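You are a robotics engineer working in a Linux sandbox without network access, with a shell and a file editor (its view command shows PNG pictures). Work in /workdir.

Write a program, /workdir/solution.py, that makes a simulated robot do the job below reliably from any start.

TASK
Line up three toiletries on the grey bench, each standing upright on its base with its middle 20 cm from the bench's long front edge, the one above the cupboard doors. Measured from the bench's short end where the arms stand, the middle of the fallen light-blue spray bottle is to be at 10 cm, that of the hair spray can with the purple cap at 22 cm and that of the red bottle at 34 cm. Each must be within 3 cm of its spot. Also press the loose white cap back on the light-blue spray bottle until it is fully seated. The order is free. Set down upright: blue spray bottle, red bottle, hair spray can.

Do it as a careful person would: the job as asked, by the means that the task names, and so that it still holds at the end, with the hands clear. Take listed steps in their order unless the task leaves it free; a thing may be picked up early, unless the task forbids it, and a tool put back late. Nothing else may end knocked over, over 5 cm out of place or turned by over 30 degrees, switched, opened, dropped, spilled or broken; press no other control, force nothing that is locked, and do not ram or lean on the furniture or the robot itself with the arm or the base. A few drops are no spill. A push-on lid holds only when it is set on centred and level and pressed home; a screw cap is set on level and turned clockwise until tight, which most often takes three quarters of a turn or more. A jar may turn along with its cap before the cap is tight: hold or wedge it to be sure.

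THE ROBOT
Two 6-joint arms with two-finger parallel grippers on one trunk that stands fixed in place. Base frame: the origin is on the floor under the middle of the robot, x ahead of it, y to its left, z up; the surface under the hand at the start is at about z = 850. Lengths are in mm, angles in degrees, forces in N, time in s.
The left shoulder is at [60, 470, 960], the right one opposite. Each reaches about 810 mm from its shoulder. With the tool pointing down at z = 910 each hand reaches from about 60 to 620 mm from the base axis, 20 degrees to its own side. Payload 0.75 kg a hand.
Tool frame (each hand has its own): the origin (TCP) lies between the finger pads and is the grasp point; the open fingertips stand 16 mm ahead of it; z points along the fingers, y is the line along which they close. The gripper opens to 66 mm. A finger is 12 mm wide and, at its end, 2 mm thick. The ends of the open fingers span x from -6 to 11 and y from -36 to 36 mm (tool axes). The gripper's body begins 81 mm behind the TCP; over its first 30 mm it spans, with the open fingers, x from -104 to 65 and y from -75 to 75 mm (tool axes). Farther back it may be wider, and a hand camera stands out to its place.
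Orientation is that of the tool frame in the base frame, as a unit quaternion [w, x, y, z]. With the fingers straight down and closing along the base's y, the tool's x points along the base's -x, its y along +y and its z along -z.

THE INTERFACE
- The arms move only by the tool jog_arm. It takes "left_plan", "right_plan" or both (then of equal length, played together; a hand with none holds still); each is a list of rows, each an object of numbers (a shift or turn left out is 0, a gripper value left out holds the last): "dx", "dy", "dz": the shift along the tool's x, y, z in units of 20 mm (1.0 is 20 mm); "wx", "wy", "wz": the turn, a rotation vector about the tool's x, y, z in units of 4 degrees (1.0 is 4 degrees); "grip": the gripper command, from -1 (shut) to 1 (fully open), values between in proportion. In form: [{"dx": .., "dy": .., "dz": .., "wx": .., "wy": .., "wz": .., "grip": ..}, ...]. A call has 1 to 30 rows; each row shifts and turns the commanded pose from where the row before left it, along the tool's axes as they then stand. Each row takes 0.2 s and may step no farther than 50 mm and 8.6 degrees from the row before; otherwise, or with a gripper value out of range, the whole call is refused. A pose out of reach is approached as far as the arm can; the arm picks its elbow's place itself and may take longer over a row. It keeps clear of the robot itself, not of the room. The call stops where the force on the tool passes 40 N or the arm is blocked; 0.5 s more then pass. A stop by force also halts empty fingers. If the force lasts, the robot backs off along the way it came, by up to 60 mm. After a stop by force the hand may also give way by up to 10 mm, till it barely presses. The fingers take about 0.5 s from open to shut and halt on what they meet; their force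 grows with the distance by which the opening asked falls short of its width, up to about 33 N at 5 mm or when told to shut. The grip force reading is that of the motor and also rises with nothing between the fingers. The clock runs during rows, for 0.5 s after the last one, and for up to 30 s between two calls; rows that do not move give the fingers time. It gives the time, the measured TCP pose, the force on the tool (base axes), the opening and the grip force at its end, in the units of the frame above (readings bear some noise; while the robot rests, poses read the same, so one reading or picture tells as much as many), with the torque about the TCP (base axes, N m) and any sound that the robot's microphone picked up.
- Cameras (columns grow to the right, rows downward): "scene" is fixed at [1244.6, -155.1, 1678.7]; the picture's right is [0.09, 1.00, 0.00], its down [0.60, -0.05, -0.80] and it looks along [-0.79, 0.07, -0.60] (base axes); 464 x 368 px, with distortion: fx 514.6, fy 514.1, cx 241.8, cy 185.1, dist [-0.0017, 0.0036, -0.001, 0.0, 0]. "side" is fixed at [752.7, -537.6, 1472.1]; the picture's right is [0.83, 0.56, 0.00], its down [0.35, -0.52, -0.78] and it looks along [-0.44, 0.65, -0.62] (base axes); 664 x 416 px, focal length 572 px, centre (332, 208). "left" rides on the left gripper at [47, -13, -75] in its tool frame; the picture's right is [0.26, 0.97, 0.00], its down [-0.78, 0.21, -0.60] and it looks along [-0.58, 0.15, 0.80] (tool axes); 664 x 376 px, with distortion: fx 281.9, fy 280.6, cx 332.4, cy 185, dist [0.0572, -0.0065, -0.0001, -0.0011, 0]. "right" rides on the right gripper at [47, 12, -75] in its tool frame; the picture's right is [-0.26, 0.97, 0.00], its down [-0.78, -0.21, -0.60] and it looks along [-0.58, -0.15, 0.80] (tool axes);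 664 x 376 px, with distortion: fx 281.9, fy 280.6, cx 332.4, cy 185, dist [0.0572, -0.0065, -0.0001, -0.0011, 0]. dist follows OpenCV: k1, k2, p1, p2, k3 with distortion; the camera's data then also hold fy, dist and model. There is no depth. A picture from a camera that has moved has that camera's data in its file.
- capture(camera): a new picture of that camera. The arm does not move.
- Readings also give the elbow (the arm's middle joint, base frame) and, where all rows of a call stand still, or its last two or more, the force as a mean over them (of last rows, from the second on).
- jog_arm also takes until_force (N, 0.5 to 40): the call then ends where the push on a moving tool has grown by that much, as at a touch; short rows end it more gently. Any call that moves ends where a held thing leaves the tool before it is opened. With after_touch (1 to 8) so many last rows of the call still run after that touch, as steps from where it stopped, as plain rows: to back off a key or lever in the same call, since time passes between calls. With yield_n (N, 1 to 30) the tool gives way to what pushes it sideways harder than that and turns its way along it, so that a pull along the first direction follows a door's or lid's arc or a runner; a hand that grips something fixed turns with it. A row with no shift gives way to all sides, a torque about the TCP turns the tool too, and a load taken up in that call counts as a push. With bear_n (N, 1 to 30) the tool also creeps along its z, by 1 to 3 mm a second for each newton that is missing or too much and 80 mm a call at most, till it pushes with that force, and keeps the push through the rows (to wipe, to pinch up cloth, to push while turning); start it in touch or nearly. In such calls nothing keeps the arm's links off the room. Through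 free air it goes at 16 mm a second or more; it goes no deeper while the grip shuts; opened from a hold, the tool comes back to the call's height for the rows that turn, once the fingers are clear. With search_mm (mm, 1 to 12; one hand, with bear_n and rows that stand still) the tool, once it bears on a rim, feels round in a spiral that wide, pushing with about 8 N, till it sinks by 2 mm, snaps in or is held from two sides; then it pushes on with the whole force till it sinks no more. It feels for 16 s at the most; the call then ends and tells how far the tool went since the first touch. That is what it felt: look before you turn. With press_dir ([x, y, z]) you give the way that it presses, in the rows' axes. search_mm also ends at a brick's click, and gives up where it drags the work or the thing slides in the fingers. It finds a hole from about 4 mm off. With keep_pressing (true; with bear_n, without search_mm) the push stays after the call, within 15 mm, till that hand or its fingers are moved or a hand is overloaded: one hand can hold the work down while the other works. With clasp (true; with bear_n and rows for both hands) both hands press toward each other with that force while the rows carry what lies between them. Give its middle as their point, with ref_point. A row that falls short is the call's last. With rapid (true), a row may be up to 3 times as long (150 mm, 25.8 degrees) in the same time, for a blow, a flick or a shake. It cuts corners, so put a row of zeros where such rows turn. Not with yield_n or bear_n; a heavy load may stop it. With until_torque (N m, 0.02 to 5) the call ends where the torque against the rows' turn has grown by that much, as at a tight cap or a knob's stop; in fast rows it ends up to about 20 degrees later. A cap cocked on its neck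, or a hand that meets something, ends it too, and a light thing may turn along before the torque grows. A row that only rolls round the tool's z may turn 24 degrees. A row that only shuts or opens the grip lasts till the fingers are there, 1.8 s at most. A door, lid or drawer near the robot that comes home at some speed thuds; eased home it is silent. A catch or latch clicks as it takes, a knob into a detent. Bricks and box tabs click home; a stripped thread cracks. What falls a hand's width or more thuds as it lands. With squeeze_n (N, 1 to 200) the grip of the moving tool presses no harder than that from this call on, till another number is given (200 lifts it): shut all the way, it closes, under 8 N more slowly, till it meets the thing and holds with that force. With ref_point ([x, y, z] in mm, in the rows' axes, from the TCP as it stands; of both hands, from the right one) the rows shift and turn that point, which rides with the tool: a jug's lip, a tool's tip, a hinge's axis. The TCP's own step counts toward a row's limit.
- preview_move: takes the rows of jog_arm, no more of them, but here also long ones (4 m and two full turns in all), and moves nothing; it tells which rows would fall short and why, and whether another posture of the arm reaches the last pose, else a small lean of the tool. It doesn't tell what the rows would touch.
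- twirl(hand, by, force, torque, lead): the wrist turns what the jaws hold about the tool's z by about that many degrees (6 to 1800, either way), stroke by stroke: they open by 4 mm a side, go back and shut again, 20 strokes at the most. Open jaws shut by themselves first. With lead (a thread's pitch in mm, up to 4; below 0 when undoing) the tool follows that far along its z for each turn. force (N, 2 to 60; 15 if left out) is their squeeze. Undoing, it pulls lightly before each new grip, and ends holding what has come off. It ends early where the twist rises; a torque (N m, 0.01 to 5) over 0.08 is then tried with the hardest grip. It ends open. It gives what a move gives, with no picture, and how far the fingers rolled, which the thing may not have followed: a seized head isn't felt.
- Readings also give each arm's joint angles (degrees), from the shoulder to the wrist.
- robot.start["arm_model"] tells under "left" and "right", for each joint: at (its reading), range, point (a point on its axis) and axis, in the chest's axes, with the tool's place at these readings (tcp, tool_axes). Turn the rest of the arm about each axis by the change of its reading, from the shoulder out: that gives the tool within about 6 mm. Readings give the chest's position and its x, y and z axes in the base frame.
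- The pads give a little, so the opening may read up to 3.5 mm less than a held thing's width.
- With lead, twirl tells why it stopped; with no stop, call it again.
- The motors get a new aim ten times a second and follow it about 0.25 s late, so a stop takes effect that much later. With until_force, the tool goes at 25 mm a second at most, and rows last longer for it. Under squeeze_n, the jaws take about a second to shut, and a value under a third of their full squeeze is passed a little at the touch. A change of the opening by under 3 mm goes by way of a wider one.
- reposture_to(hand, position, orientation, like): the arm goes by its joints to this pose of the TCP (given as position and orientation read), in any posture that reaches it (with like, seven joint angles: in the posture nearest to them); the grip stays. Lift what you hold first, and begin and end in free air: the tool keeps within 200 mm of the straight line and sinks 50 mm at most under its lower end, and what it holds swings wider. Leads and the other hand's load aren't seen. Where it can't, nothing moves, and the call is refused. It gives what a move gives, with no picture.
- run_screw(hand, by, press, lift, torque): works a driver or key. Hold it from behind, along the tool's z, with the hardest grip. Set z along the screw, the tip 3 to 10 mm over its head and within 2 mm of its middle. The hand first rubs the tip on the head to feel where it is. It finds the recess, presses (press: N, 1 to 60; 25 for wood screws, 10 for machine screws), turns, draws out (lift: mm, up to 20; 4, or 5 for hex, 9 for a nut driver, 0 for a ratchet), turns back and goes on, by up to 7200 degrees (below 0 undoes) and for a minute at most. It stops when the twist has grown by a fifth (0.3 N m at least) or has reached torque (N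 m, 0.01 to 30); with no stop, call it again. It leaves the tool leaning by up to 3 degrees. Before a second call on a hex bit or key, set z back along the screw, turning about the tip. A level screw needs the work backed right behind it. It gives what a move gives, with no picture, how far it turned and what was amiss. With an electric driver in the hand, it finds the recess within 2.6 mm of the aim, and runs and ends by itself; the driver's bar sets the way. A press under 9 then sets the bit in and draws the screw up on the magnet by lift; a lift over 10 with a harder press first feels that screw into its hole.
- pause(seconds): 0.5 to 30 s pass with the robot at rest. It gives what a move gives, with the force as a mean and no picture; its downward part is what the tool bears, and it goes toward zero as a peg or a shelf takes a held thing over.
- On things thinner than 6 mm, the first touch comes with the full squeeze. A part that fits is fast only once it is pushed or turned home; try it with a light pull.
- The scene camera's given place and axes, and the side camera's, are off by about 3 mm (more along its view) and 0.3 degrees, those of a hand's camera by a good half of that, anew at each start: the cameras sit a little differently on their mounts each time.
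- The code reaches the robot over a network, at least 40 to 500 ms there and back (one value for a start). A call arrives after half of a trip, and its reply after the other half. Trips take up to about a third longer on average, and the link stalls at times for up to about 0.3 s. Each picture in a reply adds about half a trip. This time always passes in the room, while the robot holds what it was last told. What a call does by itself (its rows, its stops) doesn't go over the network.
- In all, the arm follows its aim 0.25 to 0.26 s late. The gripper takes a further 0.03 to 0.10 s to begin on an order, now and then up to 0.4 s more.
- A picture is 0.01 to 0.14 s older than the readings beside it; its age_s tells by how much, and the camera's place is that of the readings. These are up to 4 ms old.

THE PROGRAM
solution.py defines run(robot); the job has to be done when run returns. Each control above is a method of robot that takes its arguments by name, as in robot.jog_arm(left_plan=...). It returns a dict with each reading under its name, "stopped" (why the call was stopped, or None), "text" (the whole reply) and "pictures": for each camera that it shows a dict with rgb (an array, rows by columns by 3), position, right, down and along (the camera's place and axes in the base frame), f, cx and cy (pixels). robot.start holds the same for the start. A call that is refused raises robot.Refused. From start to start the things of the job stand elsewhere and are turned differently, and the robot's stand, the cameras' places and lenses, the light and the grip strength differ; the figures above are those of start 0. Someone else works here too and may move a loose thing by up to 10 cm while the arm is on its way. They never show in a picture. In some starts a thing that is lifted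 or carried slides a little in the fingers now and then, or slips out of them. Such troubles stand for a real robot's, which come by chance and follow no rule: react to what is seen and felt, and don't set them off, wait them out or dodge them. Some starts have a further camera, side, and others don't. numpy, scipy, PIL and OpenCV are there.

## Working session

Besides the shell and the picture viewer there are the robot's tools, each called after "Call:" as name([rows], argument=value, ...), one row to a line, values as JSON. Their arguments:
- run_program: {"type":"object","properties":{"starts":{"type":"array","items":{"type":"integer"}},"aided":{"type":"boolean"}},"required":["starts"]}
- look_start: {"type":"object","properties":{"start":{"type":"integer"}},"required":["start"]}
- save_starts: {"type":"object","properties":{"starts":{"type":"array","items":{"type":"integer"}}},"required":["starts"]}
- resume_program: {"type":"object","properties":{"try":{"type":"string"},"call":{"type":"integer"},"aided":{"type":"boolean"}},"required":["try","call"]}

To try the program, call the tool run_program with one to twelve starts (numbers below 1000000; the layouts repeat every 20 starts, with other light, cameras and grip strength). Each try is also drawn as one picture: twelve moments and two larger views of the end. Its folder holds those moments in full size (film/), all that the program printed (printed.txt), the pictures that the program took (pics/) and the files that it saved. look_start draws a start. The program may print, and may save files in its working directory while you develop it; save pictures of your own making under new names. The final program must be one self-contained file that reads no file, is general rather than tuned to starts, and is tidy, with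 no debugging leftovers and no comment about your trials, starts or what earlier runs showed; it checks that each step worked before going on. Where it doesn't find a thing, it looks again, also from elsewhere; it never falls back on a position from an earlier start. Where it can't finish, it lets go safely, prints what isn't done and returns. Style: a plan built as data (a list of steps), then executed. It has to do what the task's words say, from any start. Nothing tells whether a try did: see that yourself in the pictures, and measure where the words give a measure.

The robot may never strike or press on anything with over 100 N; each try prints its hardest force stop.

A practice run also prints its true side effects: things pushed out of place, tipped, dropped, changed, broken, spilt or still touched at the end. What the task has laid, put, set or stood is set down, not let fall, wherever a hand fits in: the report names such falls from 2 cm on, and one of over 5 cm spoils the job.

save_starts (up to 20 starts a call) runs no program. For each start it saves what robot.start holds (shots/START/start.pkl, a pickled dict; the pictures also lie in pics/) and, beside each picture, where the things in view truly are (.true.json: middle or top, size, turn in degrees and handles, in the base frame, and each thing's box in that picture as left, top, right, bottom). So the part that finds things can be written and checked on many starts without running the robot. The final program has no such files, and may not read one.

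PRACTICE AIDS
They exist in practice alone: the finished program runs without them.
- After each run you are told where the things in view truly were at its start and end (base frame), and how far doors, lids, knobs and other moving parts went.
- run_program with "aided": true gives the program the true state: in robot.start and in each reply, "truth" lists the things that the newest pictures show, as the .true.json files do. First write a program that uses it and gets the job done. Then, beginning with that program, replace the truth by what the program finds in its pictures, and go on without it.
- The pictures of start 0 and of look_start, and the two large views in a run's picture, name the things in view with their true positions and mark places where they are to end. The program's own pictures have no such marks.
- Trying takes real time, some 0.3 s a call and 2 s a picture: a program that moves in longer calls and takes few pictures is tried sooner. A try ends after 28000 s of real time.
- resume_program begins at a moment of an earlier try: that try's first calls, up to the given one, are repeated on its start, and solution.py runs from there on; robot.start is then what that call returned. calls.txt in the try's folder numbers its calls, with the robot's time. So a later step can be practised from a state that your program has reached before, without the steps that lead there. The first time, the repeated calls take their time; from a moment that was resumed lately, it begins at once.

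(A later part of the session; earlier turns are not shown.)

Call:
run_program(starts=[200,201,202,203,204,205,206,207,208,209,210,211], aided=false)

```text
start 200: the program ran to its end; ended at 262 s after 172 calls; force stops 0; side effects: none; picture: runs/018_start200/film.png
truly, at the start (base frame, mm): face mist bottle middle [421.0, -120.0, 872.0], turned 90.0 degrees; bench front top [1050.0, -48.0, 850.0], turned 90.0 degrees; hair oil bottle middle [464.0, 33.0, 932.0], turned -176.0 degrees; hair spray can middle [303.0, -13.0, 927.0], turned 37.0 degrees; lid middle [303.0, -13.0, 994.0], turned 37.0 degrees; hair oil flip lid middle [464.0, 33.0, 1020.0], turned to -0.0 degrees (shut 0.0, open 150.0); spray bottle trigger middle [371.0, -454.0, 1075.0], turned to -0.0 degrees (shut 0.0, open 20.0); spray cap middle [380.0, -200.0, 874.0], turned 90.0 degrees; bottle cap middle [362.0, -242.0, 865.0], turned 166.0 degrees; hair gel bottle middle [349.0, -294.0, 864.0], turned 166.0 degrees; spray bottle middle [335.0, -460.0, 985.0], turned -170.0 degrees; face mist spray button middle [514.0, -120.0, 872.0], slid to -0.0 (shut 0.0, open 5.0); toothbrush middle [417.0, -593.0, 1218.0], turned 34.0 degrees; toothbrush mug middle [395.0, -605.0, 1170.0], turned -170.0 degrees; toothbrush middle [374.0, -619.0, 1218.0], turned -146.0 degrees; rinsing beaker middle [500.0, -490.0, 900.0], turned 90.0 degrees
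truly, at the end (base frame, mm): face mist bottle middle [371.0, -119.0, 931.0], turned 127.0 degrees; bench front top [1050.0, -48.0, 850.0], turned 90.0 degrees; hair oil bottle middle [614.0, -119.0, 932.0], turned -166.0 degrees; hair spray can middle [497.0, -122.0, 927.0], turned 64.0 degrees; spray cap middle [371.0, -119.0, 1017.0], turned -180.0 degrees; spray bottle trigger middle [371.0, -454.0, 1075.0], turned to -0.0 degrees (shut 0.0, open 20.0); lid middle [497.0, -122.0, 994.0], turned 64.0 degrees; bottle cap middle [362.0, -242.0, 865.0], turned 166.0 degrees; hair gel bottle middle [349.0, -294.0, 864.0], turned 166.0 degrees; spray bottle middle [335.0, -460.0, 985.0], turned -170.0 degrees; hair oil flip lid middle [614.0, -119.0, 1020.0], turned to -0.0 degrees (shut 0.0, open 150.0); toothbrush middle [417.0, -593.0, 1218.0], turned 34.0 degrees; toothbrush mug middle [395.0, -605.0, 1170.0], turned -170.0 degrees; toothbrush middle [374.0, -619.0, 1218.0], turned -146.0 degrees; rinsing beaker middle [500.0, -490.0, 900.0], turned 90.0 degrees; lid middle [640.0, -480.0, 1051.0], turned -175.0 degrees
truly, parts that move: hair oil flip lid turns from 0 (shut) to 150 (open) degrees: -0 at the start, -0 to -0 on the way, -0 at the end; spray bottle trigger turns from 0 (shut) to 20 (open) degrees: -0 at the start, -0 to -0 on the way, -0 at the end; face mist spray button slides from 0 (shut) to 5 (open) mm: -0 at the start, -0 to -0 on the way, -0 at the end
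Done.

start 201: the program ran to its end; ended at 265 s after 185 calls; force stops 0; side effects: none; picture: runs/018_start201/film.png
truly, at the start (base frame, mm): face mist bottle middle [421.0, -120.0, 872.0], turned 90.0 degrees; bench front top [1050.0, -48.0, 850.0], turned 90.0 degrees; hair oil bottle middle [525.0, 28.0, 932.0], turned 96.0 degrees; hair spray can middle [338.0, -32.0, 927.0], turned 53.0 degrees; lid middle [338.0, -32.0, 994.0], turned 53.0 degrees; spray bottle trigger middle [371.0, -453.0, 1075.0], turned to -0.0 degrees (shut 0.0, open 20.0); spray bottle middle [335.0, -460.0, 985.0], turned -170.0 degrees; hair oil flip lid middle [525.0, 28.0, 1020.0], turned to -0.0 degrees (shut 0.0, open 150.0); hair gel bottle middle [349.0, -294.0, 864.0], turned 166.0 degrees; bottle cap middle [362.0, -242.0, 865.0], turned 166.0 degrees; spray cap middle [380.0, -200.0, 874.0], turned 90.0 degrees; toothbrush middle [417.0, -593.0, 1218.0], turned 34.0 degrees; toothbrush mug middle [395.0, -605.0, 1170.0], turned -170.0 degrees; toothbrush middle [375.0, -619.0, 1218.0], turned -146.0 degrees; rinsing beaker middle [500.0, -490.0, 900.0], turned 90.0 degrees; face mist spray button middle [514.0, -120.0, 872.0], slid to -0.0 (shut 0.0, open 5.0)
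truly, at the end (base frame, mm): face mist bottle middle [370.0, -116.0, 931.0], turned 127.0 degrees; bench front top [1050.0, -48.0, 850.0], turned 90.0 degrees; hair oil bottle middle [613.0, -115.0, 932.0], turned 0.0 degrees; hair spray can middle [491.0, -121.0, 927.0], turned 80.0 degrees; spray cap middle [370.0, -116.0, 1017.0], turned 159.0 degrees; spray bottle trigger middle [371.0, -453.0, 1075.0], turned to -0.0 degrees (shut 0.0, open 20.0); lid middle [491.0, -121.0, 994.0], turned 80.0 degrees; bottle cap middle [362.0, -242.0, 865.0], turned 166.0 degrees; hair gel bottle middle [349.0, -294.0, 864.0], turned 166.0 degrees; spray bottle middle [335.0, -460.0, 985.0], turned -170.0 degrees; hair oil flip lid middle [613.0, -115.0, 1020.0], turned to -0.0 degrees (shut 0.0, open 150.0); toothbrush middle [417.0, -593.0, 1218.0], turned 34.0 degrees; toothbrush mug middle [395.0, -605.0, 1170.0], turned -170.0 degrees; toothbrush middle [375.0, -619.0, 1218.0], turned -146.0 degrees; rinsing beaker middle [500.0, -490.0, 900.0], turned 90.0 degrees; lid middle [640.0, -480.0, 1051.0], turned -175.0 degrees
truly, parts that move: spray bottle trigger turns from 0 (shut) to 20 (open) degrees: -0 at the start, -0 to -0 on the way, -0 at the end; hair oil flip lid turns from 0 (shut) to 150 (open) degrees: -0 at the start, -0 to -0 on the way, -0 at the end; face mist spray button slides from 0 (shut) to 5 (open) mm: -0 at the start, -0 to -0 on the way, -0 at the end
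Done.

start 202: the program ran to its end; ended at 256 s after 192 calls; force stops 0; side effects: none; picture: runs/018_start202/film.png
truly, at the start (base frame, mm): face mist bottle middle [421.0, -120.0, 872.0], turned 90.0 degrees; bench front top [1050.0, -48.0, 850.0], turned 90.0 degrees; hair oil bottle middle [487.0, -8.0, 932.0], turned 40.0 degrees; hair spray can middle [340.0, -29.0, 927.0], turned -101.0 degrees; lid middle [340.0, -29.0, 994.0], turned -101.0 degrees; spray bottle trigger middle [371.0, -454.0, 1075.0], turned to -0.0 degrees (shut 0.0, open 20.0); hair oil flip lid middle [487.0, -8.0, 1020.0], turned to -0.0 degrees (shut 0.0, open 150.0); spray cap middle [380.0, -200.0, 874.0], turned 90.0 degrees; hair gel bottle middle [349.0, -294.0, 864.0], turned 166.0 degrees; bottle cap middle [362.0, -242.0, 865.0], turned 166.0 degrees; spray bottle middle [335.0, -460.0, 985.0], turned -170.0 degrees; face mist spray button middle [514.0, -120.0, 872.0], slid to -0.0 (shut 0.0, open 5.0); rinsing beaker middle [500.0, -490.0, 900.0], turned 90.0 degrees; toothbrush mug middle [395.0, -605.0, 1170.0], turned -170.0 degrees; hand cream bottle middle [627.0, -332.0, 864.0], turned -122.0 degrees; lid middle [640.0, -480.0, 1051.0], turned -175.0 degrees
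truly, at the end (base frame, mm): face mist bottle middle [370.0, -121.0, 931.0], turned 126.0 degrees; hair oil bottle middle [611.0, -122.0, 932.0], turned 15.0 degrees; hair spray can middle [494.0, -123.0, 927.0], turned -46.0 degrees; spray cap middle [370.0, -121.0, 1017.0], turned 136.0 degrees; spray bottle trigger middle [371.0, -454.0, 1075.0], turned to -0.0 degrees (shut 0.0, open 20.0); lid middle [494.0, -123.0, 994.0], turned -46.0 degrees; bottle cap middle [362.0, -242.0, 865.0], turned 166.0 degrees; hair gel bottle middle [349.0, -294.0, 864.0], turned 166.0 degrees; spray bottle middle [335.0, -460.0, 985.0], turned -170.0 degrees; hair oil flip lid middle [611.0, -123.0, 1020.0], turned to -0.0 degrees (shut 0.0, open 150.0); toothbrush mug middle [395.0, -605.0, 1170.0], turned -170.0 degrees; rinsing beaker middle [500.0, -490.0, 900.0], turned 90.0 degrees; lid middle [640.0, -480.0, 1051.0], turned -175.0 degrees
truly, parts that move: spray bottle trigger turns from 0 (shut) to 20 (open) degrees: -0 at the start, -0 to -0 on the way, -0 at the end; hair oil flip lid turns from 0 (shut) to 150 (open) degrees: -0 at the start, -0 to -0 on the way, -0 at the end; face mist spray button slides from 0 (shut) to 5 (open) mm: -0 at the start, -0 to -0 on the way, -0 at the end
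Setback: the hair spray can isn't where it was
Done.

start 203: the program ran to its end; ended at 281 s after 171 calls; force stops 0; side effects: none; picture: runs/018_start203/film.png
truly, at the start (base frame, mm): face mist bottle middle [421.0, -120.0, 872.0], turned 90.0 degrees; bench front top [1050.0, -48.0, 850.0], turned 90.0 degrees; hair oil bottle middle [566.0, -30.0, 932.0], turned -174.0 degrees; hair spray can middle [364.0, 44.0, 927.0], turned -121.0 degrees; lid middle [364.0, 44.0, 994.0], turned -121.0 degrees; spray bottle trigger middle [371.0, -453.0, 1075.0], turned to -0.0 degrees (shut 0.0, open 20.0); hair oil flip lid middle [566.0, -29.0, 1020.0], turned to -0.0 degrees (shut 0.0, open 150.0); spray cap middle [380.0, -200.0, 874.0], turned 90.0 degrees; bottle cap middle [362.0, -242.0, 865.0], turned 166.0 degrees; hair gel bottle middle [349.0, -294.0, 864.0], turned 166.0 degrees; spray bottle middle [335.0, -460.0, 985.0], turned -170.0 degrees; face mist spray button middle [514.0, -120.0, 872.0], slid to -0.0 (shut 0.0, open 5.0); toothbrush mug middle [395.0, -605.0, 1170.0], turned -170.0 degrees; rinsing beaker middle [500.0, -490.0, 900.0], turned 90.0 degrees
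truly, at the end (base frame, mm): face mist bottle middle [376.0, -122.0, 931.0], turned 125.0 degrees; hair oil bottle middle [613.0, -122.0, 932.0], turned 180.0 degrees; hair spray can middle [493.0, -125.0, 927.0], turned -103.0 degrees; spray cap middle [376.0, -122.0, 1017.0], turned 177.0 degrees; spray bottle trigger middle [371.0, -453.0, 1075.0], turned to -0.0 degrees (shut 0.0, open 20.0); lid middle [493.0, -125.0, 994.0], turned -103.0 degrees; bottle cap middle [362.0, -242.0, 865.0], turned 166.0 degrees; hair gel bottle middle [349.0, -294.0, 864.0], turned 166.0 degrees; spray bottle middle [335.0, -460.0, 985.0], turned -170.0 degrees; hair oil flip lid middle [613.0, -121.0, 1020.0], turned to -0.0 degrees (shut 0.0, open 150.0); toothbrush mug middle [395.0, -605.0, 1170.0], turned -170.0 degrees; rinsing beaker middle [500.0, -490.0, 900.0], turned 90.0 degrees; lid middle [640.0, -480.0, 1051.0], turned -175.0 degrees
truly, parts that move: spray bottle trigger turns from 0 (shut) to 20 (open) degrees: -0 at the start, -0 to -0 on the way, -0 at the end; hair oil flip lid turns from 0 (shut) to 150 (open) degrees: -0 at the start, -0 to -0 on the way, -0 at the end; face mist spray button slides from 0 (shut) to 5 (open) mm: -0 at the start, -0 to -0 on the way, -0 at the end; right bench cupboard door turns from 0 (shut) to 108 (open) degrees: 0 at the start, 0 to 0 on the way, 0 at the end
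Done.

start 204: the program ran to its end; ended at 278 s after 179 calls; force stops 0; side effects: none; picture: runs/018_start204/film.png
truly, at the start (base frame, mm): face mist bottle middle [421.0, -70.0, 872.0], turned 90.0 degrees; bench front top [1050.0, 2.0, 850.0], turned 90.0 degrees; hair oil bottle middle [559.0, 84.0, 932.0], turned 85.0 degrees; hair spray can middle [338.0, 4.0, 927.0], turned 154.0 degrees; lid middle [338.0, 4.0, 994.0], turned 154.0 degrees; spray cap middle [380.0, -150.0, 874.0], turned 90.0 degrees; bottle cap middle [362.0, -192.0, 865.0], turned 166.0 degrees; hair gel bottle middle [349.0, -244.0, 864.0], turned 166.0 degrees; spray bottle trigger middle [371.0, -404.0, 1075.0], turned to -0.0 degrees (shut 0.0, open 20.0); hair oil flip lid middle [559.0, 84.0, 1020.0], turned to -0.0 degrees (shut 0.0, open 150.0); spray bottle middle [335.0, -410.0, 985.0], turned -170.0 degrees; face mist spray button middle [514.0, -70.0, 872.0], slid to -0.0 (shut 0.0, open 5.0); rinsing beaker middle [500.0, -440.0, 900.0], turned 90.0 degrees; hand cream bottle middle [627.0, -282.0, 864.0], turned -122.0 degrees; toothbrush mug middle [395.0, -555.0, 1170.0], turned -170.0 degrees; toothbrush middle [417.0, -543.0, 1218.0], turned 34.0 degrees
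truly, at the end (base frame, mm): face mist bottle middle [373.0, -70.0, 931.0], turned 126.0 degrees; hair oil bottle middle [614.0, -73.0, 932.0], turned 141.0 degrees; hair spray can middle [493.0, -70.0, 927.0], turned 142.0 degrees; spray bottle trigger middle [371.0, -404.0, 1075.0], turned to -0.0 degrees (shut 0.0, open 20.0); spray cap middle [373.0, -70.0, 1017.0], turned 154.0 degrees; spray bottle middle [335.0, -410.0, 985.0], turned -170.0 degrees; hair gel bottle middle [349.0, -244.0, 864.0], turned 166.0 degrees; lid middle [493.0, -70.0, 994.0], turned 142.0 degrees; bottle cap middle [362.0, -192.0, 865.0], turned 166.0 degrees; toothbrush middle [417.0, -543.0, 1218.0], turned 34.0 degrees; toothbrush mug middle [395.0, -555.0, 1170.0], turned -170.0 degrees; toothbrush middle [374.0, -569.0, 1218.0], turned -146.0 degrees; hair oil flip lid middle [614.0, -73.0, 1020.0], turned to -0.0 degrees (shut 0.0, open 150.0); rinsing beaker middle [500.0, -440.0, 900.0], turned 90.0 degrees; lid middle [640.0, -430.0, 1051.0], turned -175.0 degrees; sponge middle [350.0, -550.0, 866.0]
truly, parts that move: spray bottle trigger turns from 0 (shut) to 20 (open) degrees: -0 at the start, -0 to -0 on the way, -0 at the end; hair oil flip lid turns from 0 (shut) to 150 (open) degrees: -0 at the start, -0 to -0 on the way, -0 at the end; face mist spray button slides from 0 (shut) to 5 (open) mm: -0 at the start, -0 to -0 on the way, -0 at the end
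Done.

start 205: the program ran to its end; ended at 321 s after 214 calls; force stops 0; side effects: none; picture: runs/018_start205/film.png
truly, at the start (base frame, mm): face mist bottle middle [471.0, -70.0, 872.0], turned 90.0 degrees; bench front top [1100.0, 2.0, 850.0], turned 90.0 degrees; hair oil bottle middle [520.0, 66.0, 932.0], turned -93.0 degrees; hair spray can middle [381.0, 90.0, 927.0], turned -106.0 degrees; lid middle [381.0, 90.0, 994.0], turned -106.0 degrees; spray cap middle [430.0, -150.0, 874.0], turned 90.0 degrees; bottle cap middle [412.0, -192.0, 865.0], turned 166.0 degrees; hair gel bottle middle [399.0, -244.0, 864.0], turned 166.0 degrees; spray bottle trigger middle [421.0, -404.0, 1075.0], turned to -0.0 degrees (shut 0.0, open 20.0); hair oil flip lid middle [520.0, 66.0, 1020.0], turned to -0.0 degrees (shut 0.0, open 150.0); spray bottle middle [385.0, -409.0, 985.0], turned -171.0 degrees; face mist spray button middle [564.0, -70.0, 872.0], slid to -0.0 (shut 0.0, open 5.0); rinsing beaker middle [550.0, -440.0, 900.0], turned 90.0 degrees; hand cream bottle middle [677.0, -282.0, 864.0], turned -122.0 degrees; toothbrush mug middle [445.0, -555.0, 1170.0], turned -170.0 degrees; toothbrush middle [467.0, -543.0, 1218.0], turned 34.0 degrees
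truly, at the end (base frame, mm): face mist bottle middle [426.0, -70.0, 931.0], turned 113.0 degrees; hair oil bottle middle [667.0, -68.0, 932.0], turned -167.0 degrees; hair spray can middle [546.0, -73.0, 927.0], turned -85.0 degrees; spray bottle trigger middle [421.0, -404.0, 1075.0], turned to -0.0 degrees (shut 0.0, open 20.0); spray cap middle [426.0, -70.0, 1017.0], turned -133.0 degrees; spray bottle middle [385.0, -409.0, 985.0], turned -171.0 degrees; hair gel bottle middle [399.0, -244.0, 864.0], turned 166.0 degrees; bottle cap middle [412.0, -192.0, 865.0], turned 166.0 degrees; lid middle [546.0, -73.0, 994.0], turned -85.0 degrees; toothbrush middle [467.0, -543.0, 1218.0], turned 34.0 degrees; toothbrush mug middle [445.0, -555.0, 1170.0], turned -170.0 degrees; rinsing beaker middle [550.0, -440.0, 900.0], turned 90.0 degrees; hair oil flip lid middle [667.0, -68.0, 1020.0], turned to -0.0 degrees (shut 0.0, open 150.0); sponge middle [400.0, -550.0, 866.0]; lid middle [690.0, -430.0, 1051.0], turned -175.0 degrees
truly, parts that move: spray bottle trigger turns from 0 (shut) to 20 (open) degrees: -0 at the start, -0 to -0 on the way, -0 at the end; hair oil flip lid turns from 0 (shut) to 150 (open) degrees: -0 at the start, -0 to -0 on the way, -0 at the end; face mist spray button slides from 0 (shut) to 5 (open) mm: -0 at the start, -0 to -0 on the way, -0 at the end
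Setback: the red bottle has slid in the fingers
Done.

start 206: the program ran to its end; ended at 430 s after 283 calls; force stops 0; side effects: none; picture: runs/018_start206/film.png
truly, at the start (base frame, mm): face mist bottle middle [471.0, -70.0, 872.0], turned 90.0 degrees; bench front top [1100.0, 2.0, 850.0], turned 90.0 degrees; hair oil bottle middle [519.0, 7.0, 932.0], turned 173.0 degrees; hair spray can middle [409.0, 8.0, 927.0], turned 180.0 degrees; lid middle [409.0, 8.0, 994.0], turned 180.0 degrees; spray bottle trigger middle [421.0, -404.0, 1075.0], turned to -0.0 degrees (shut 0.0, open 20.0); hair gel bottle middle [399.0, -244.0, 864.0], turned 166.0 degrees; spray cap middle [430.0, -150.0, 874.0], turned 90.0 degrees; bottle cap middle [412.0, -192.0, 865.0], turned 166.0 degrees; hair oil flip lid middle [519.0, 7.0, 1020.0], turned to -0.0 degrees (shut 0.0, open 150.0); spray bottle middle [385.0, -410.0, 985.0], turned -170.0 degrees; face mist spray button middle [564.0, -70.0, 872.0], slid to -0.0 (shut 0.0, open 5.0); toothbrush mug middle [445.0, -555.0, 1170.0], turned -170.0 degrees; toothbrush middle [467.0, -543.0, 1218.0], turned 34.0 degrees; toothbrush middle [424.0, -569.0, 1218.0], turned -146.0 degrees; rinsing beaker middle [550.0, -440.0, 900.0], turned 90.0 degrees
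truly, at the end (base frame, mm): face mist bottle middle [424.0, -69.0, 931.0], turned 81.0 degrees; hair oil bottle middle [666.0, -71.0, 932.0], turned -168.0 degrees; hair spray can middle [544.0, -72.0, 927.0], turned -148.0 degrees; spray bottle trigger middle [421.0, -404.0, 1075.0], turned to -0.0 degrees (shut 0.0, open 20.0); spray cap middle [424.0, -69.0, 1017.0], turned 89.0 degrees; spray bottle middle [385.0, -410.0, 985.0], turned -170.0 degrees; hair gel bottle middle [399.0, -244.0, 864.0], turned 166.0 degrees; bottle cap middle [412.0, -192.0, 865.0], turned 166.0 degrees; lid middle [544.0, -72.0, 994.0], turned -148.0 degrees; toothbrush middle [467.0, -543.0, 1218.0], turned 34.0 degrees; toothbrush mug middle [445.0, -555.0, 1170.0], turned -170.0 degrees; toothbrush middle [424.0, -569.0, 1218.0], turned -146.0 degrees; rinsing beaker middle [550.0, -440.0, 900.0], turned 90.0 degrees; hair oil flip lid middle [666.0, -70.0, 1020.0], turned to -0.0 degrees (shut 0.0, open 150.0); sponge middle [400.0, -550.0, 866.0]
truly, parts that move: spray bottle trigger turns from 0 (shut) to 20 (open) degrees: -0 at the start, -0 to -0 on the way, -0 at the end; hair oil flip lid turns from 0 (shut) to 150 (open) degrees: -0 at the start, -0 to 0.1 on the way, -0 at the end; face mist spray button slides from 0 (shut) to 5 (open) mm: -0 at the start, -0 to -0 on the way, -0 at the end
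Setback: the red bottle has slid in the fingers
Setback: the red bottle isn't in the fingers
Done.

start 207: the program ran to its end; ended at 237 s after 179 calls; force stops 0; side effects: none; picture: runs/018_start207/film.png
truly, at the start (base frame, mm): face mist bottle middle [421.0, -120.0, 872.0], turned 90.0 degrees; bench front top [1050.0, -48.0, 850.0], turned 90.0 degrees; hair oil bottle middle [606.0, 20.0, 932.0], turned 28.0 degrees; hair spray can middle [367.0, 47.0, 927.0], turned -58.0 degrees; lid middle [367.0, 47.0, 994.0], turned -58.0 degrees; spray bottle trigger middle [371.0, -454.0, 1075.0], turned to -0.0 degrees (shut 0.0, open 20.0); spray cap middle [380.0, -200.0, 874.0], turned 90.0 degrees; bottle cap middle [362.0, -242.0, 865.0], turned 166.0 degrees; hair gel bottle middle [349.0, -294.0, 864.0], turned 166.0 degrees; spray bottle middle [335.0, -460.0, 985.0], turned -170.0 degrees; face mist spray button middle [514.0, -120.0, 872.0], slid to -0.0 (shut 0.0, open 5.0); hair oil flip lid middle [606.0, 20.0, 1020.0], turned to -0.0 degrees (shut 0.0, open 150.0); rinsing beaker middle [500.0, -490.0, 900.0], turned 90.0 degrees; hand cream bottle middle [627.0, -332.0, 864.0], turned -122.0 degrees; toothbrush mug middle [395.0, -605.0, 1170.0], turned -170.0 degrees; lid middle [640.0, -480.0, 1051.0], turned -175.0 degrees
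truly, at the end (base frame, mm): face mist bottle middle [377.0, -113.0, 931.0], turned 115.0 degrees; hair oil bottle middle [614.0, -119.0, 932.0], turned -3.0 degrees; hair spray can middle [495.0, -123.0, 927.0], turned -33.0 degrees; spray cap middle [377.0, -113.0, 1017.0], turned 169.0 degrees; spray bottle trigger middle [371.0, -454.0, 1075.0], turned to -0.0 degrees (shut 0.0, open 20.0); lid middle [495.0, -123.0, 994.0], turned -33.0 degrees; bottle cap middle [362.0, -242.0, 865.0], turned 166.0 degrees; hair gel bottle middle [349.0, -294.0, 864.0], turned 166.0 degrees; spray bottle middle [335.0, -460.0, 985.0], turned -170.0 degrees; hair oil flip lid middle [614.0, -119.0, 1020.0], turned to -0.0 degrees (shut 0.0, open 150.0); toothbrush mug middle [395.0, -605.0, 1170.0], turned -170.0 degrees; rinsing beaker middle [500.0, -490.0, 900.0], turned 90.0 degrees; lid middle [640.0, -480.0, 1051.0], turned -175.0 degrees; hand cream bottle middle [627.0, -332.0, 864.0], turned -122.0 degrees
truly, parts that move: spray bottle trigger turns from 0 (shut) to 20 (open) degrees: -0 at the start, -0 to -0 on the way, -0 at the end; face mist spray button slides from 0 (shut) to 5 (open) mm: -0 at the start, -0 to -0 on the way, -0 at the end; hair oil flip lid turns from 0 (shut) to 150 (open) degrees: -0 at the start, -0 to -0 on the way, -0 at the end; right bench cupboard door turns from 0 (shut) to 108 (open) degrees: 0 at the start, 0 to 0 on the way, 0 at the end
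Done.

start 208: the program ran to its end; ended at 279 s after 183 calls; force stops 0; side effects: none; picture: runs/018_start208/film.png
truly, at the start (base frame, mm): face mist bottle middle [421.0, -70.0, 872.0], turned 90.0 degrees; bench front top [1050.0, 2.0, 850.0], turned 90.0 degrees; hair oil bottle middle [602.0, 50.0, 932.0], turned 53.0 degrees; hair spray can middle [376.0, 0.0, 927.0], turned 72.0 degrees; lid middle [376.0, 0.0, 994.0], turned 72.0 degrees; spray bottle trigger middle [371.0, -404.0, 1075.0], turned to -0.0 degrees (shut 0.0, open 20.0); spray cap middle [380.0, -150.0, 874.0], turned 90.0 degrees; bottle cap middle [362.0, -192.0, 865.0], turned 166.0 degrees; hair gel bottle middle [349.0, -244.0, 864.0], turned 166.0 degrees; spray bottle middle [335.0, -410.0, 985.0], turned -170.0 degrees; hair oil flip lid middle [602.0, 50.0, 1020.0], turned to -0.0 degrees (shut 0.0, open 150.0); face mist spray button middle [514.0, -70.0, 872.0], slid to -0.0 (shut 0.0, open 5.0); rinsing beaker middle [500.0, -440.0, 900.0], turned 90.0 degrees; hand cream bottle middle [627.0, -282.0, 864.0], turned -122.0 degrees; lid middle [640.0, -430.0, 1051.0], turned -175.0 degrees; toothbrush mug middle [395.0, -555.0, 1170.0], turned -170.0 degrees
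truly, at the end (base frame, mm): face mist bottle middle [368.0, -70.0, 931.0], turned 80.0 degrees; hair oil bottle middle [613.0, -65.0, 932.0], turned 3.0 degrees; hair spray can middle [494.0, -70.0, 927.0], turned 113.0 degrees; spray bottle trigger middle [371.0, -404.0, 1075.0], turned to -0.0 degrees (shut 0.0, open 20.0); spray cap middle [368.0, -70.0, 1017.0], turned 124.0 degrees; spray bottle middle [335.0, -410.0, 985.0], turned -170.0 degrees; hair gel bottle middle [349.0, -244.0, 864.0], turned 166.0 degrees; lid middle [494.0, -70.0, 994.0], turned 113.0 degrees; bottle cap middle [362.0, -192.0, 865.0], turned 166.0 degrees; toothbrush middle [417.0, -543.0, 1218.0], turned 34.0 degrees; toothbrush mug middle [395.0, -555.0, 1170.0], turned -170.0 degrees; toothbrush middle [374.0, -569.0, 1218.0], turned -146.0 degrees; hair oil flip lid middle [613.0, -66.0, 1020.0], turned to -0.0 degrees (shut 0.0, open 150.0); rinsing beaker middle [500.0, -440.0, 900.0], turned 90.0 degrees; lid middle [640.0, -430.0, 1051.0], turned -175.0 degrees; sponge middle [350.0, -550.0, 866.0]
truly, parts that move: spray bottle trigger turns from 0 (shut) to 20 (open) degrees: -0 at the start, -0 to -0 on the way, -0 at the end; hair oil flip lid turns from 0 (shut) to 150 (open) degrees: -0 at the start, -0 to -0 on the way, -0 at the end; face mist spray button slides from 0 (shut) to 5 (open) mm: -0 at the start, -0 to -0 on the way, -0 at the end; right bench cupboard door turns from 0 (shut) to 108 (open) degrees: 0 at the start, 0 to 0 on the way, 0 at the end
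Done.

start 209: the program ran to its end; ended at 385 s after 216 calls; force stops 0; side effects: none; picture: runs/018_start209/film.png
truly, at the start (base frame, mm): face mist bottle middle [471.0, -70.0, 872.0], turned 90.0 degrees; bench front top [1100.0, 2.0, 850.0], turned 90.0 degrees; hair oil bottle middle [618.0, 70.0, 932.0], turned 126.0 degrees; hair spray can middle [421.0, 1.0, 927.0], turned 85.0 degrees; lid middle [421.0, 1.0, 994.0], turned 85.0 degrees; spray bottle trigger middle [421.0, -404.0, 1075.0], turned to -0.0 degrees (shut 0.0, open 20.0); spray cap middle [430.0, -150.0, 874.0], turned 90.0 degrees; bottle cap middle [412.0, -192.0, 865.0], turned 166.0 degrees; hair gel bottle middle [399.0, -244.0, 864.0], turned 166.0 degrees; spray bottle middle [385.0, -410.0, 985.0], turned -170.0 degrees; hair oil flip lid middle [618.0, 70.0, 1020.0], turned to -0.0 degrees (shut 0.0, open 150.0); face mist spray button middle [564.0, -70.0, 872.0], slid to -0.0 (shut 0.0, open 5.0); toothbrush mug middle [445.0, -555.0, 1170.0], turned -170.0 degrees; toothbrush middle [467.0, -543.0, 1218.0], turned 34.0 degrees; rinsing beaker middle [550.0, -440.0, 900.0], turned 90.0 degrees; toothbrush middle [424.0, -569.0, 1218.0], turned -146.0 degrees
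truly, at the end (base frame, mm): face mist bottle middle [421.0, -65.0, 931.0], turned 80.0 degrees; bench front top [1100.0, 2.0, 850.0], turned 90.0 degrees; hair oil bottle middle [661.0, -71.0, 932.0], turned 10.0 degrees; hair spray can middle [541.0, -72.0, 927.0], turned 91.0 degrees; spray bottle trigger middle [421.0, -404.0, 1075.0], turned to -0.0 degrees (shut 0.0, open 20.0); spray cap middle [421.0, -65.0, 1017.0], turned 101.0 degrees; spray bottle middle [385.0, -410.0, 985.0], turned -170.0 degrees; hair gel bottle middle [399.0, -244.0, 864.0], turned 166.0 degrees; bottle cap middle [412.0, -192.0, 865.0], turned 166.0 degrees; lid middle [541.0, -72.0, 994.0], turned 91.0 degrees; toothbrush middle [467.0, -543.0, 1218.0], turned 34.0 degrees; toothbrush mug middle [445.0, -555.0, 1170.0], turned -170.0 degrees; toothbrush middle [424.0, -569.0, 1218.0], turned -146.0 degrees; hair oil flip lid middle [661.0, -71.0, 1020.0], turned to -0.0 degrees (shut 0.0, open 150.0); rinsing beaker middle [550.0, -440.0, 900.0], turned 90.0 degrees; sponge middle [400.0, -550.0, 866.0]
truly, parts that move: spray bottle trigger turns from 0 (shut) to 20 (open) degrees: -0 at the start, -0 to -0 on the way, -0 at the end; hair oil flip lid turns from 0 (shut) to 150 (open) degrees: -0 at the start, -0 to -0 on the way, -0 at the end; face mist spray button slides from 0 (shut) to 5 (open) mm: -0 at the start, -0 to -0 on the way, -0 at the end
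Done.

start 210: the program ran to its end; ended at 248 s after 181 calls; force stops 0; side effects: none; picture: runs/018_start210/film.png
truly, at the start (base frame, mm): face mist bottle middle [421.0, -120.0, 872.0], turned 90.0 degrees; bench front top [1050.0, -48.0, 850.0], turned 90.0 degrees; hair oil bottle middle [528.0, 26.0, 932.0], turned -142.0 degrees; hair spray can middle [395.0, 49.0, 927.0], turned 57.0 degrees; lid middle [395.0, 49.0, 994.0], turned 57.0 degrees; spray cap middle [380.0, -200.0, 874.0], turned 90.0 degrees; bottle cap middle [362.0, -242.0, 865.0], turned 166.0 degrees; hair gel bottle middle [349.0, -294.0, 864.0], turned 166.0 degrees; spray bottle middle [335.0, -460.0, 985.0], turned -170.0 degrees; hair oil flip lid middle [528.0, 26.0, 1020.0], turned to -0.0 degrees (shut 0.0, open 150.0); face mist spray button middle [514.0, -120.0, 872.0], slid to -0.0 (shut 0.0, open 5.0); rinsing beaker middle [500.0, -490.0, 900.0], turned 90.0 degrees; hand cream bottle middle [627.0, -332.0, 864.0], turned -122.0 degrees; lid middle [640.0, -480.0, 1051.0], turned -175.0 degrees; toothbrush mug middle [395.0, -605.0, 1170.0], turned -170.0 degrees; mouthwash bottle middle [640.0, -480.0, 956.0], turned -175.0 degrees
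truly, at the end (base frame, mm): face mist bottle middle [373.0, -120.0, 931.0], turned 128.0 degrees; hair oil bottle middle [612.0, -125.0, 932.0], turned 178.0 degrees; hair spray can middle [493.0, -125.0, 927.0], turned 73.0 degrees; spray cap middle [373.0, -120.0, 1017.0], turned 36.0 degrees; spray bottle trigger middle [371.0, -453.0, 1075.0], turned to -0.0 degrees (shut 0.0, open 20.0); lid middle [493.0, -125.0, 994.0], turned 73.0 degrees; bottle cap middle [362.0, -242.0, 865.0], turned 166.0 degrees; hair gel bottle middle [349.0, -294.0, 864.0], turned 166.0 degrees; spray bottle middle [335.0, -460.0, 985.0], turned -170.0 degrees; hair oil flip lid middle [612.0, -125.0, 1020.0], turned to -0.0 degrees (shut 0.0, open 150.0); toothbrush mug middle [395.0, -605.0, 1170.0], turned -170.0 degrees; rinsing beaker middle [500.0, -490.0, 900.0], turned 90.0 degrees; lid middle [640.0, -480.0, 1051.0], turned -175.0 degrees
truly, parts that move: hair oil flip lid turns from 0 (shut) to 150 (open) degrees: -0 at the start, -0 to -0 on the way, -0 at the end; face mist spray button slides from 0 (shut) to 5 (open) mm: -0 at the start, -0 to -0 on the way, -0 at the end; spray bottle trigger turns from 0 (shut) to 20 (open) degrees: -0 at the start, -0 to -0 on the way, -0 at the end
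Done.

start 211: the program ran to its end; ended at 289 s after 188 calls; force stops 0; side effects: none; picture: runs/018_start211/film.png
truly, at the start (base frame, mm): face mist bottle middle [421.0, -120.0, 872.0], turned 90.0 degrees; bench front top [1050.0, -48.0, 850.0], turned 90.0 degrees; hair oil bottle middle [488.0, 40.0, 932.0], turned -144.0 degrees; hair spray can middle [380.0, 53.0, 927.0], turned -33.0 degrees; lid middle [380.0, 53.0, 994.0], turned -33.0 degrees; hair oil flip lid middle [488.0, 40.0, 1020.0], turned to -0.0 degrees (shut 0.0, open 150.0); spray bottle trigger middle [371.0, -453.0, 1075.0], turned to -0.0 degrees (shut 0.0, open 20.0); spray cap middle [380.0, -200.0, 874.0], turned 90.0 degrees; bottle cap middle [362.0, -242.0, 865.0], turned 166.0 degrees; hair gel bottle middle [349.0, -294.0, 864.0], turned 166.0 degrees; spray bottle middle [335.0, -460.0, 985.0], turned -170.0 degrees; face mist spray button middle [514.0, -120.0, 872.0], slid to -0.0 (shut 0.0, open 5.0); toothbrush middle [417.0, -593.0, 1218.0], turned 34.0 degrees; toothbrush mug middle [395.0, -605.0, 1170.0], turned -170.0 degrees; toothbrush middle [375.0, -619.0, 1218.0], turned -146.0 degrees; rinsing beaker middle [500.0, -490.0, 900.0], turned 90.0 degrees
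truly, at the end (base frame, mm): face mist bottle middle [369.0, -116.0, 931.0], turned 88.0 degrees; bench front top [1050.0, -48.0, 850.0], turned 90.0 degrees; hair oil bottle middle [610.0, -119.0, 932.0], turned -163.0 degrees; hair spray can middle [494.0, -122.0, 927.0], turned -10.0 degrees; spray cap middle [369.0, -116.0, 1017.0], turned 102.0 degrees; spray bottle trigger middle [371.0, -453.0, 1075.0], turned to -0.0 degrees (shut 0.0, open 20.0); lid middle [494.0, -122.0, 994.0], turned -10.0 degrees; bottle cap middle [362.0, -242.0, 865.0], turned 166.0 degrees; hair gel bottle middle [349.0, -294.0, 864.0], turned 166.0 degrees; spray bottle middle [335.0, -460.0, 985.0], turned -170.0 degrees; hair oil flip lid middle [610.0, -118.0, 1020.0], turned to -0.0 degrees (shut 0.0, open 150.0); toothbrush middle [417.0, -593.0, 1218.0], turned 34.0 degrees; toothbrush mug middle [395.0, -605.0, 1170.0], turned -170.0 degrees; toothbrush middle [375.0, -619.0, 1218.0], turned -146.0 degrees; rinsing beaker middle [500.0, -490.0, 900.0], turned 90.0 degrees; lid middle [640.0, -480.0, 1051.0], turned -175.0 degrees
truly, parts that move: hair oil flip lid turns from 0 (shut) to 150 (open) degrees: -0 at the start, -0 to -0 on the way, -0 at the end; spray bottle trigger turns from 0 (shut) to 20 (open) degrees: -0 at the start, -0 to -0 on the way, -0 at the end; face mist spray button slides from 0 (shut) to 5 (open) mm: -0 at the start, -0 to -0 on the way, -0 at the end
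Done.
```

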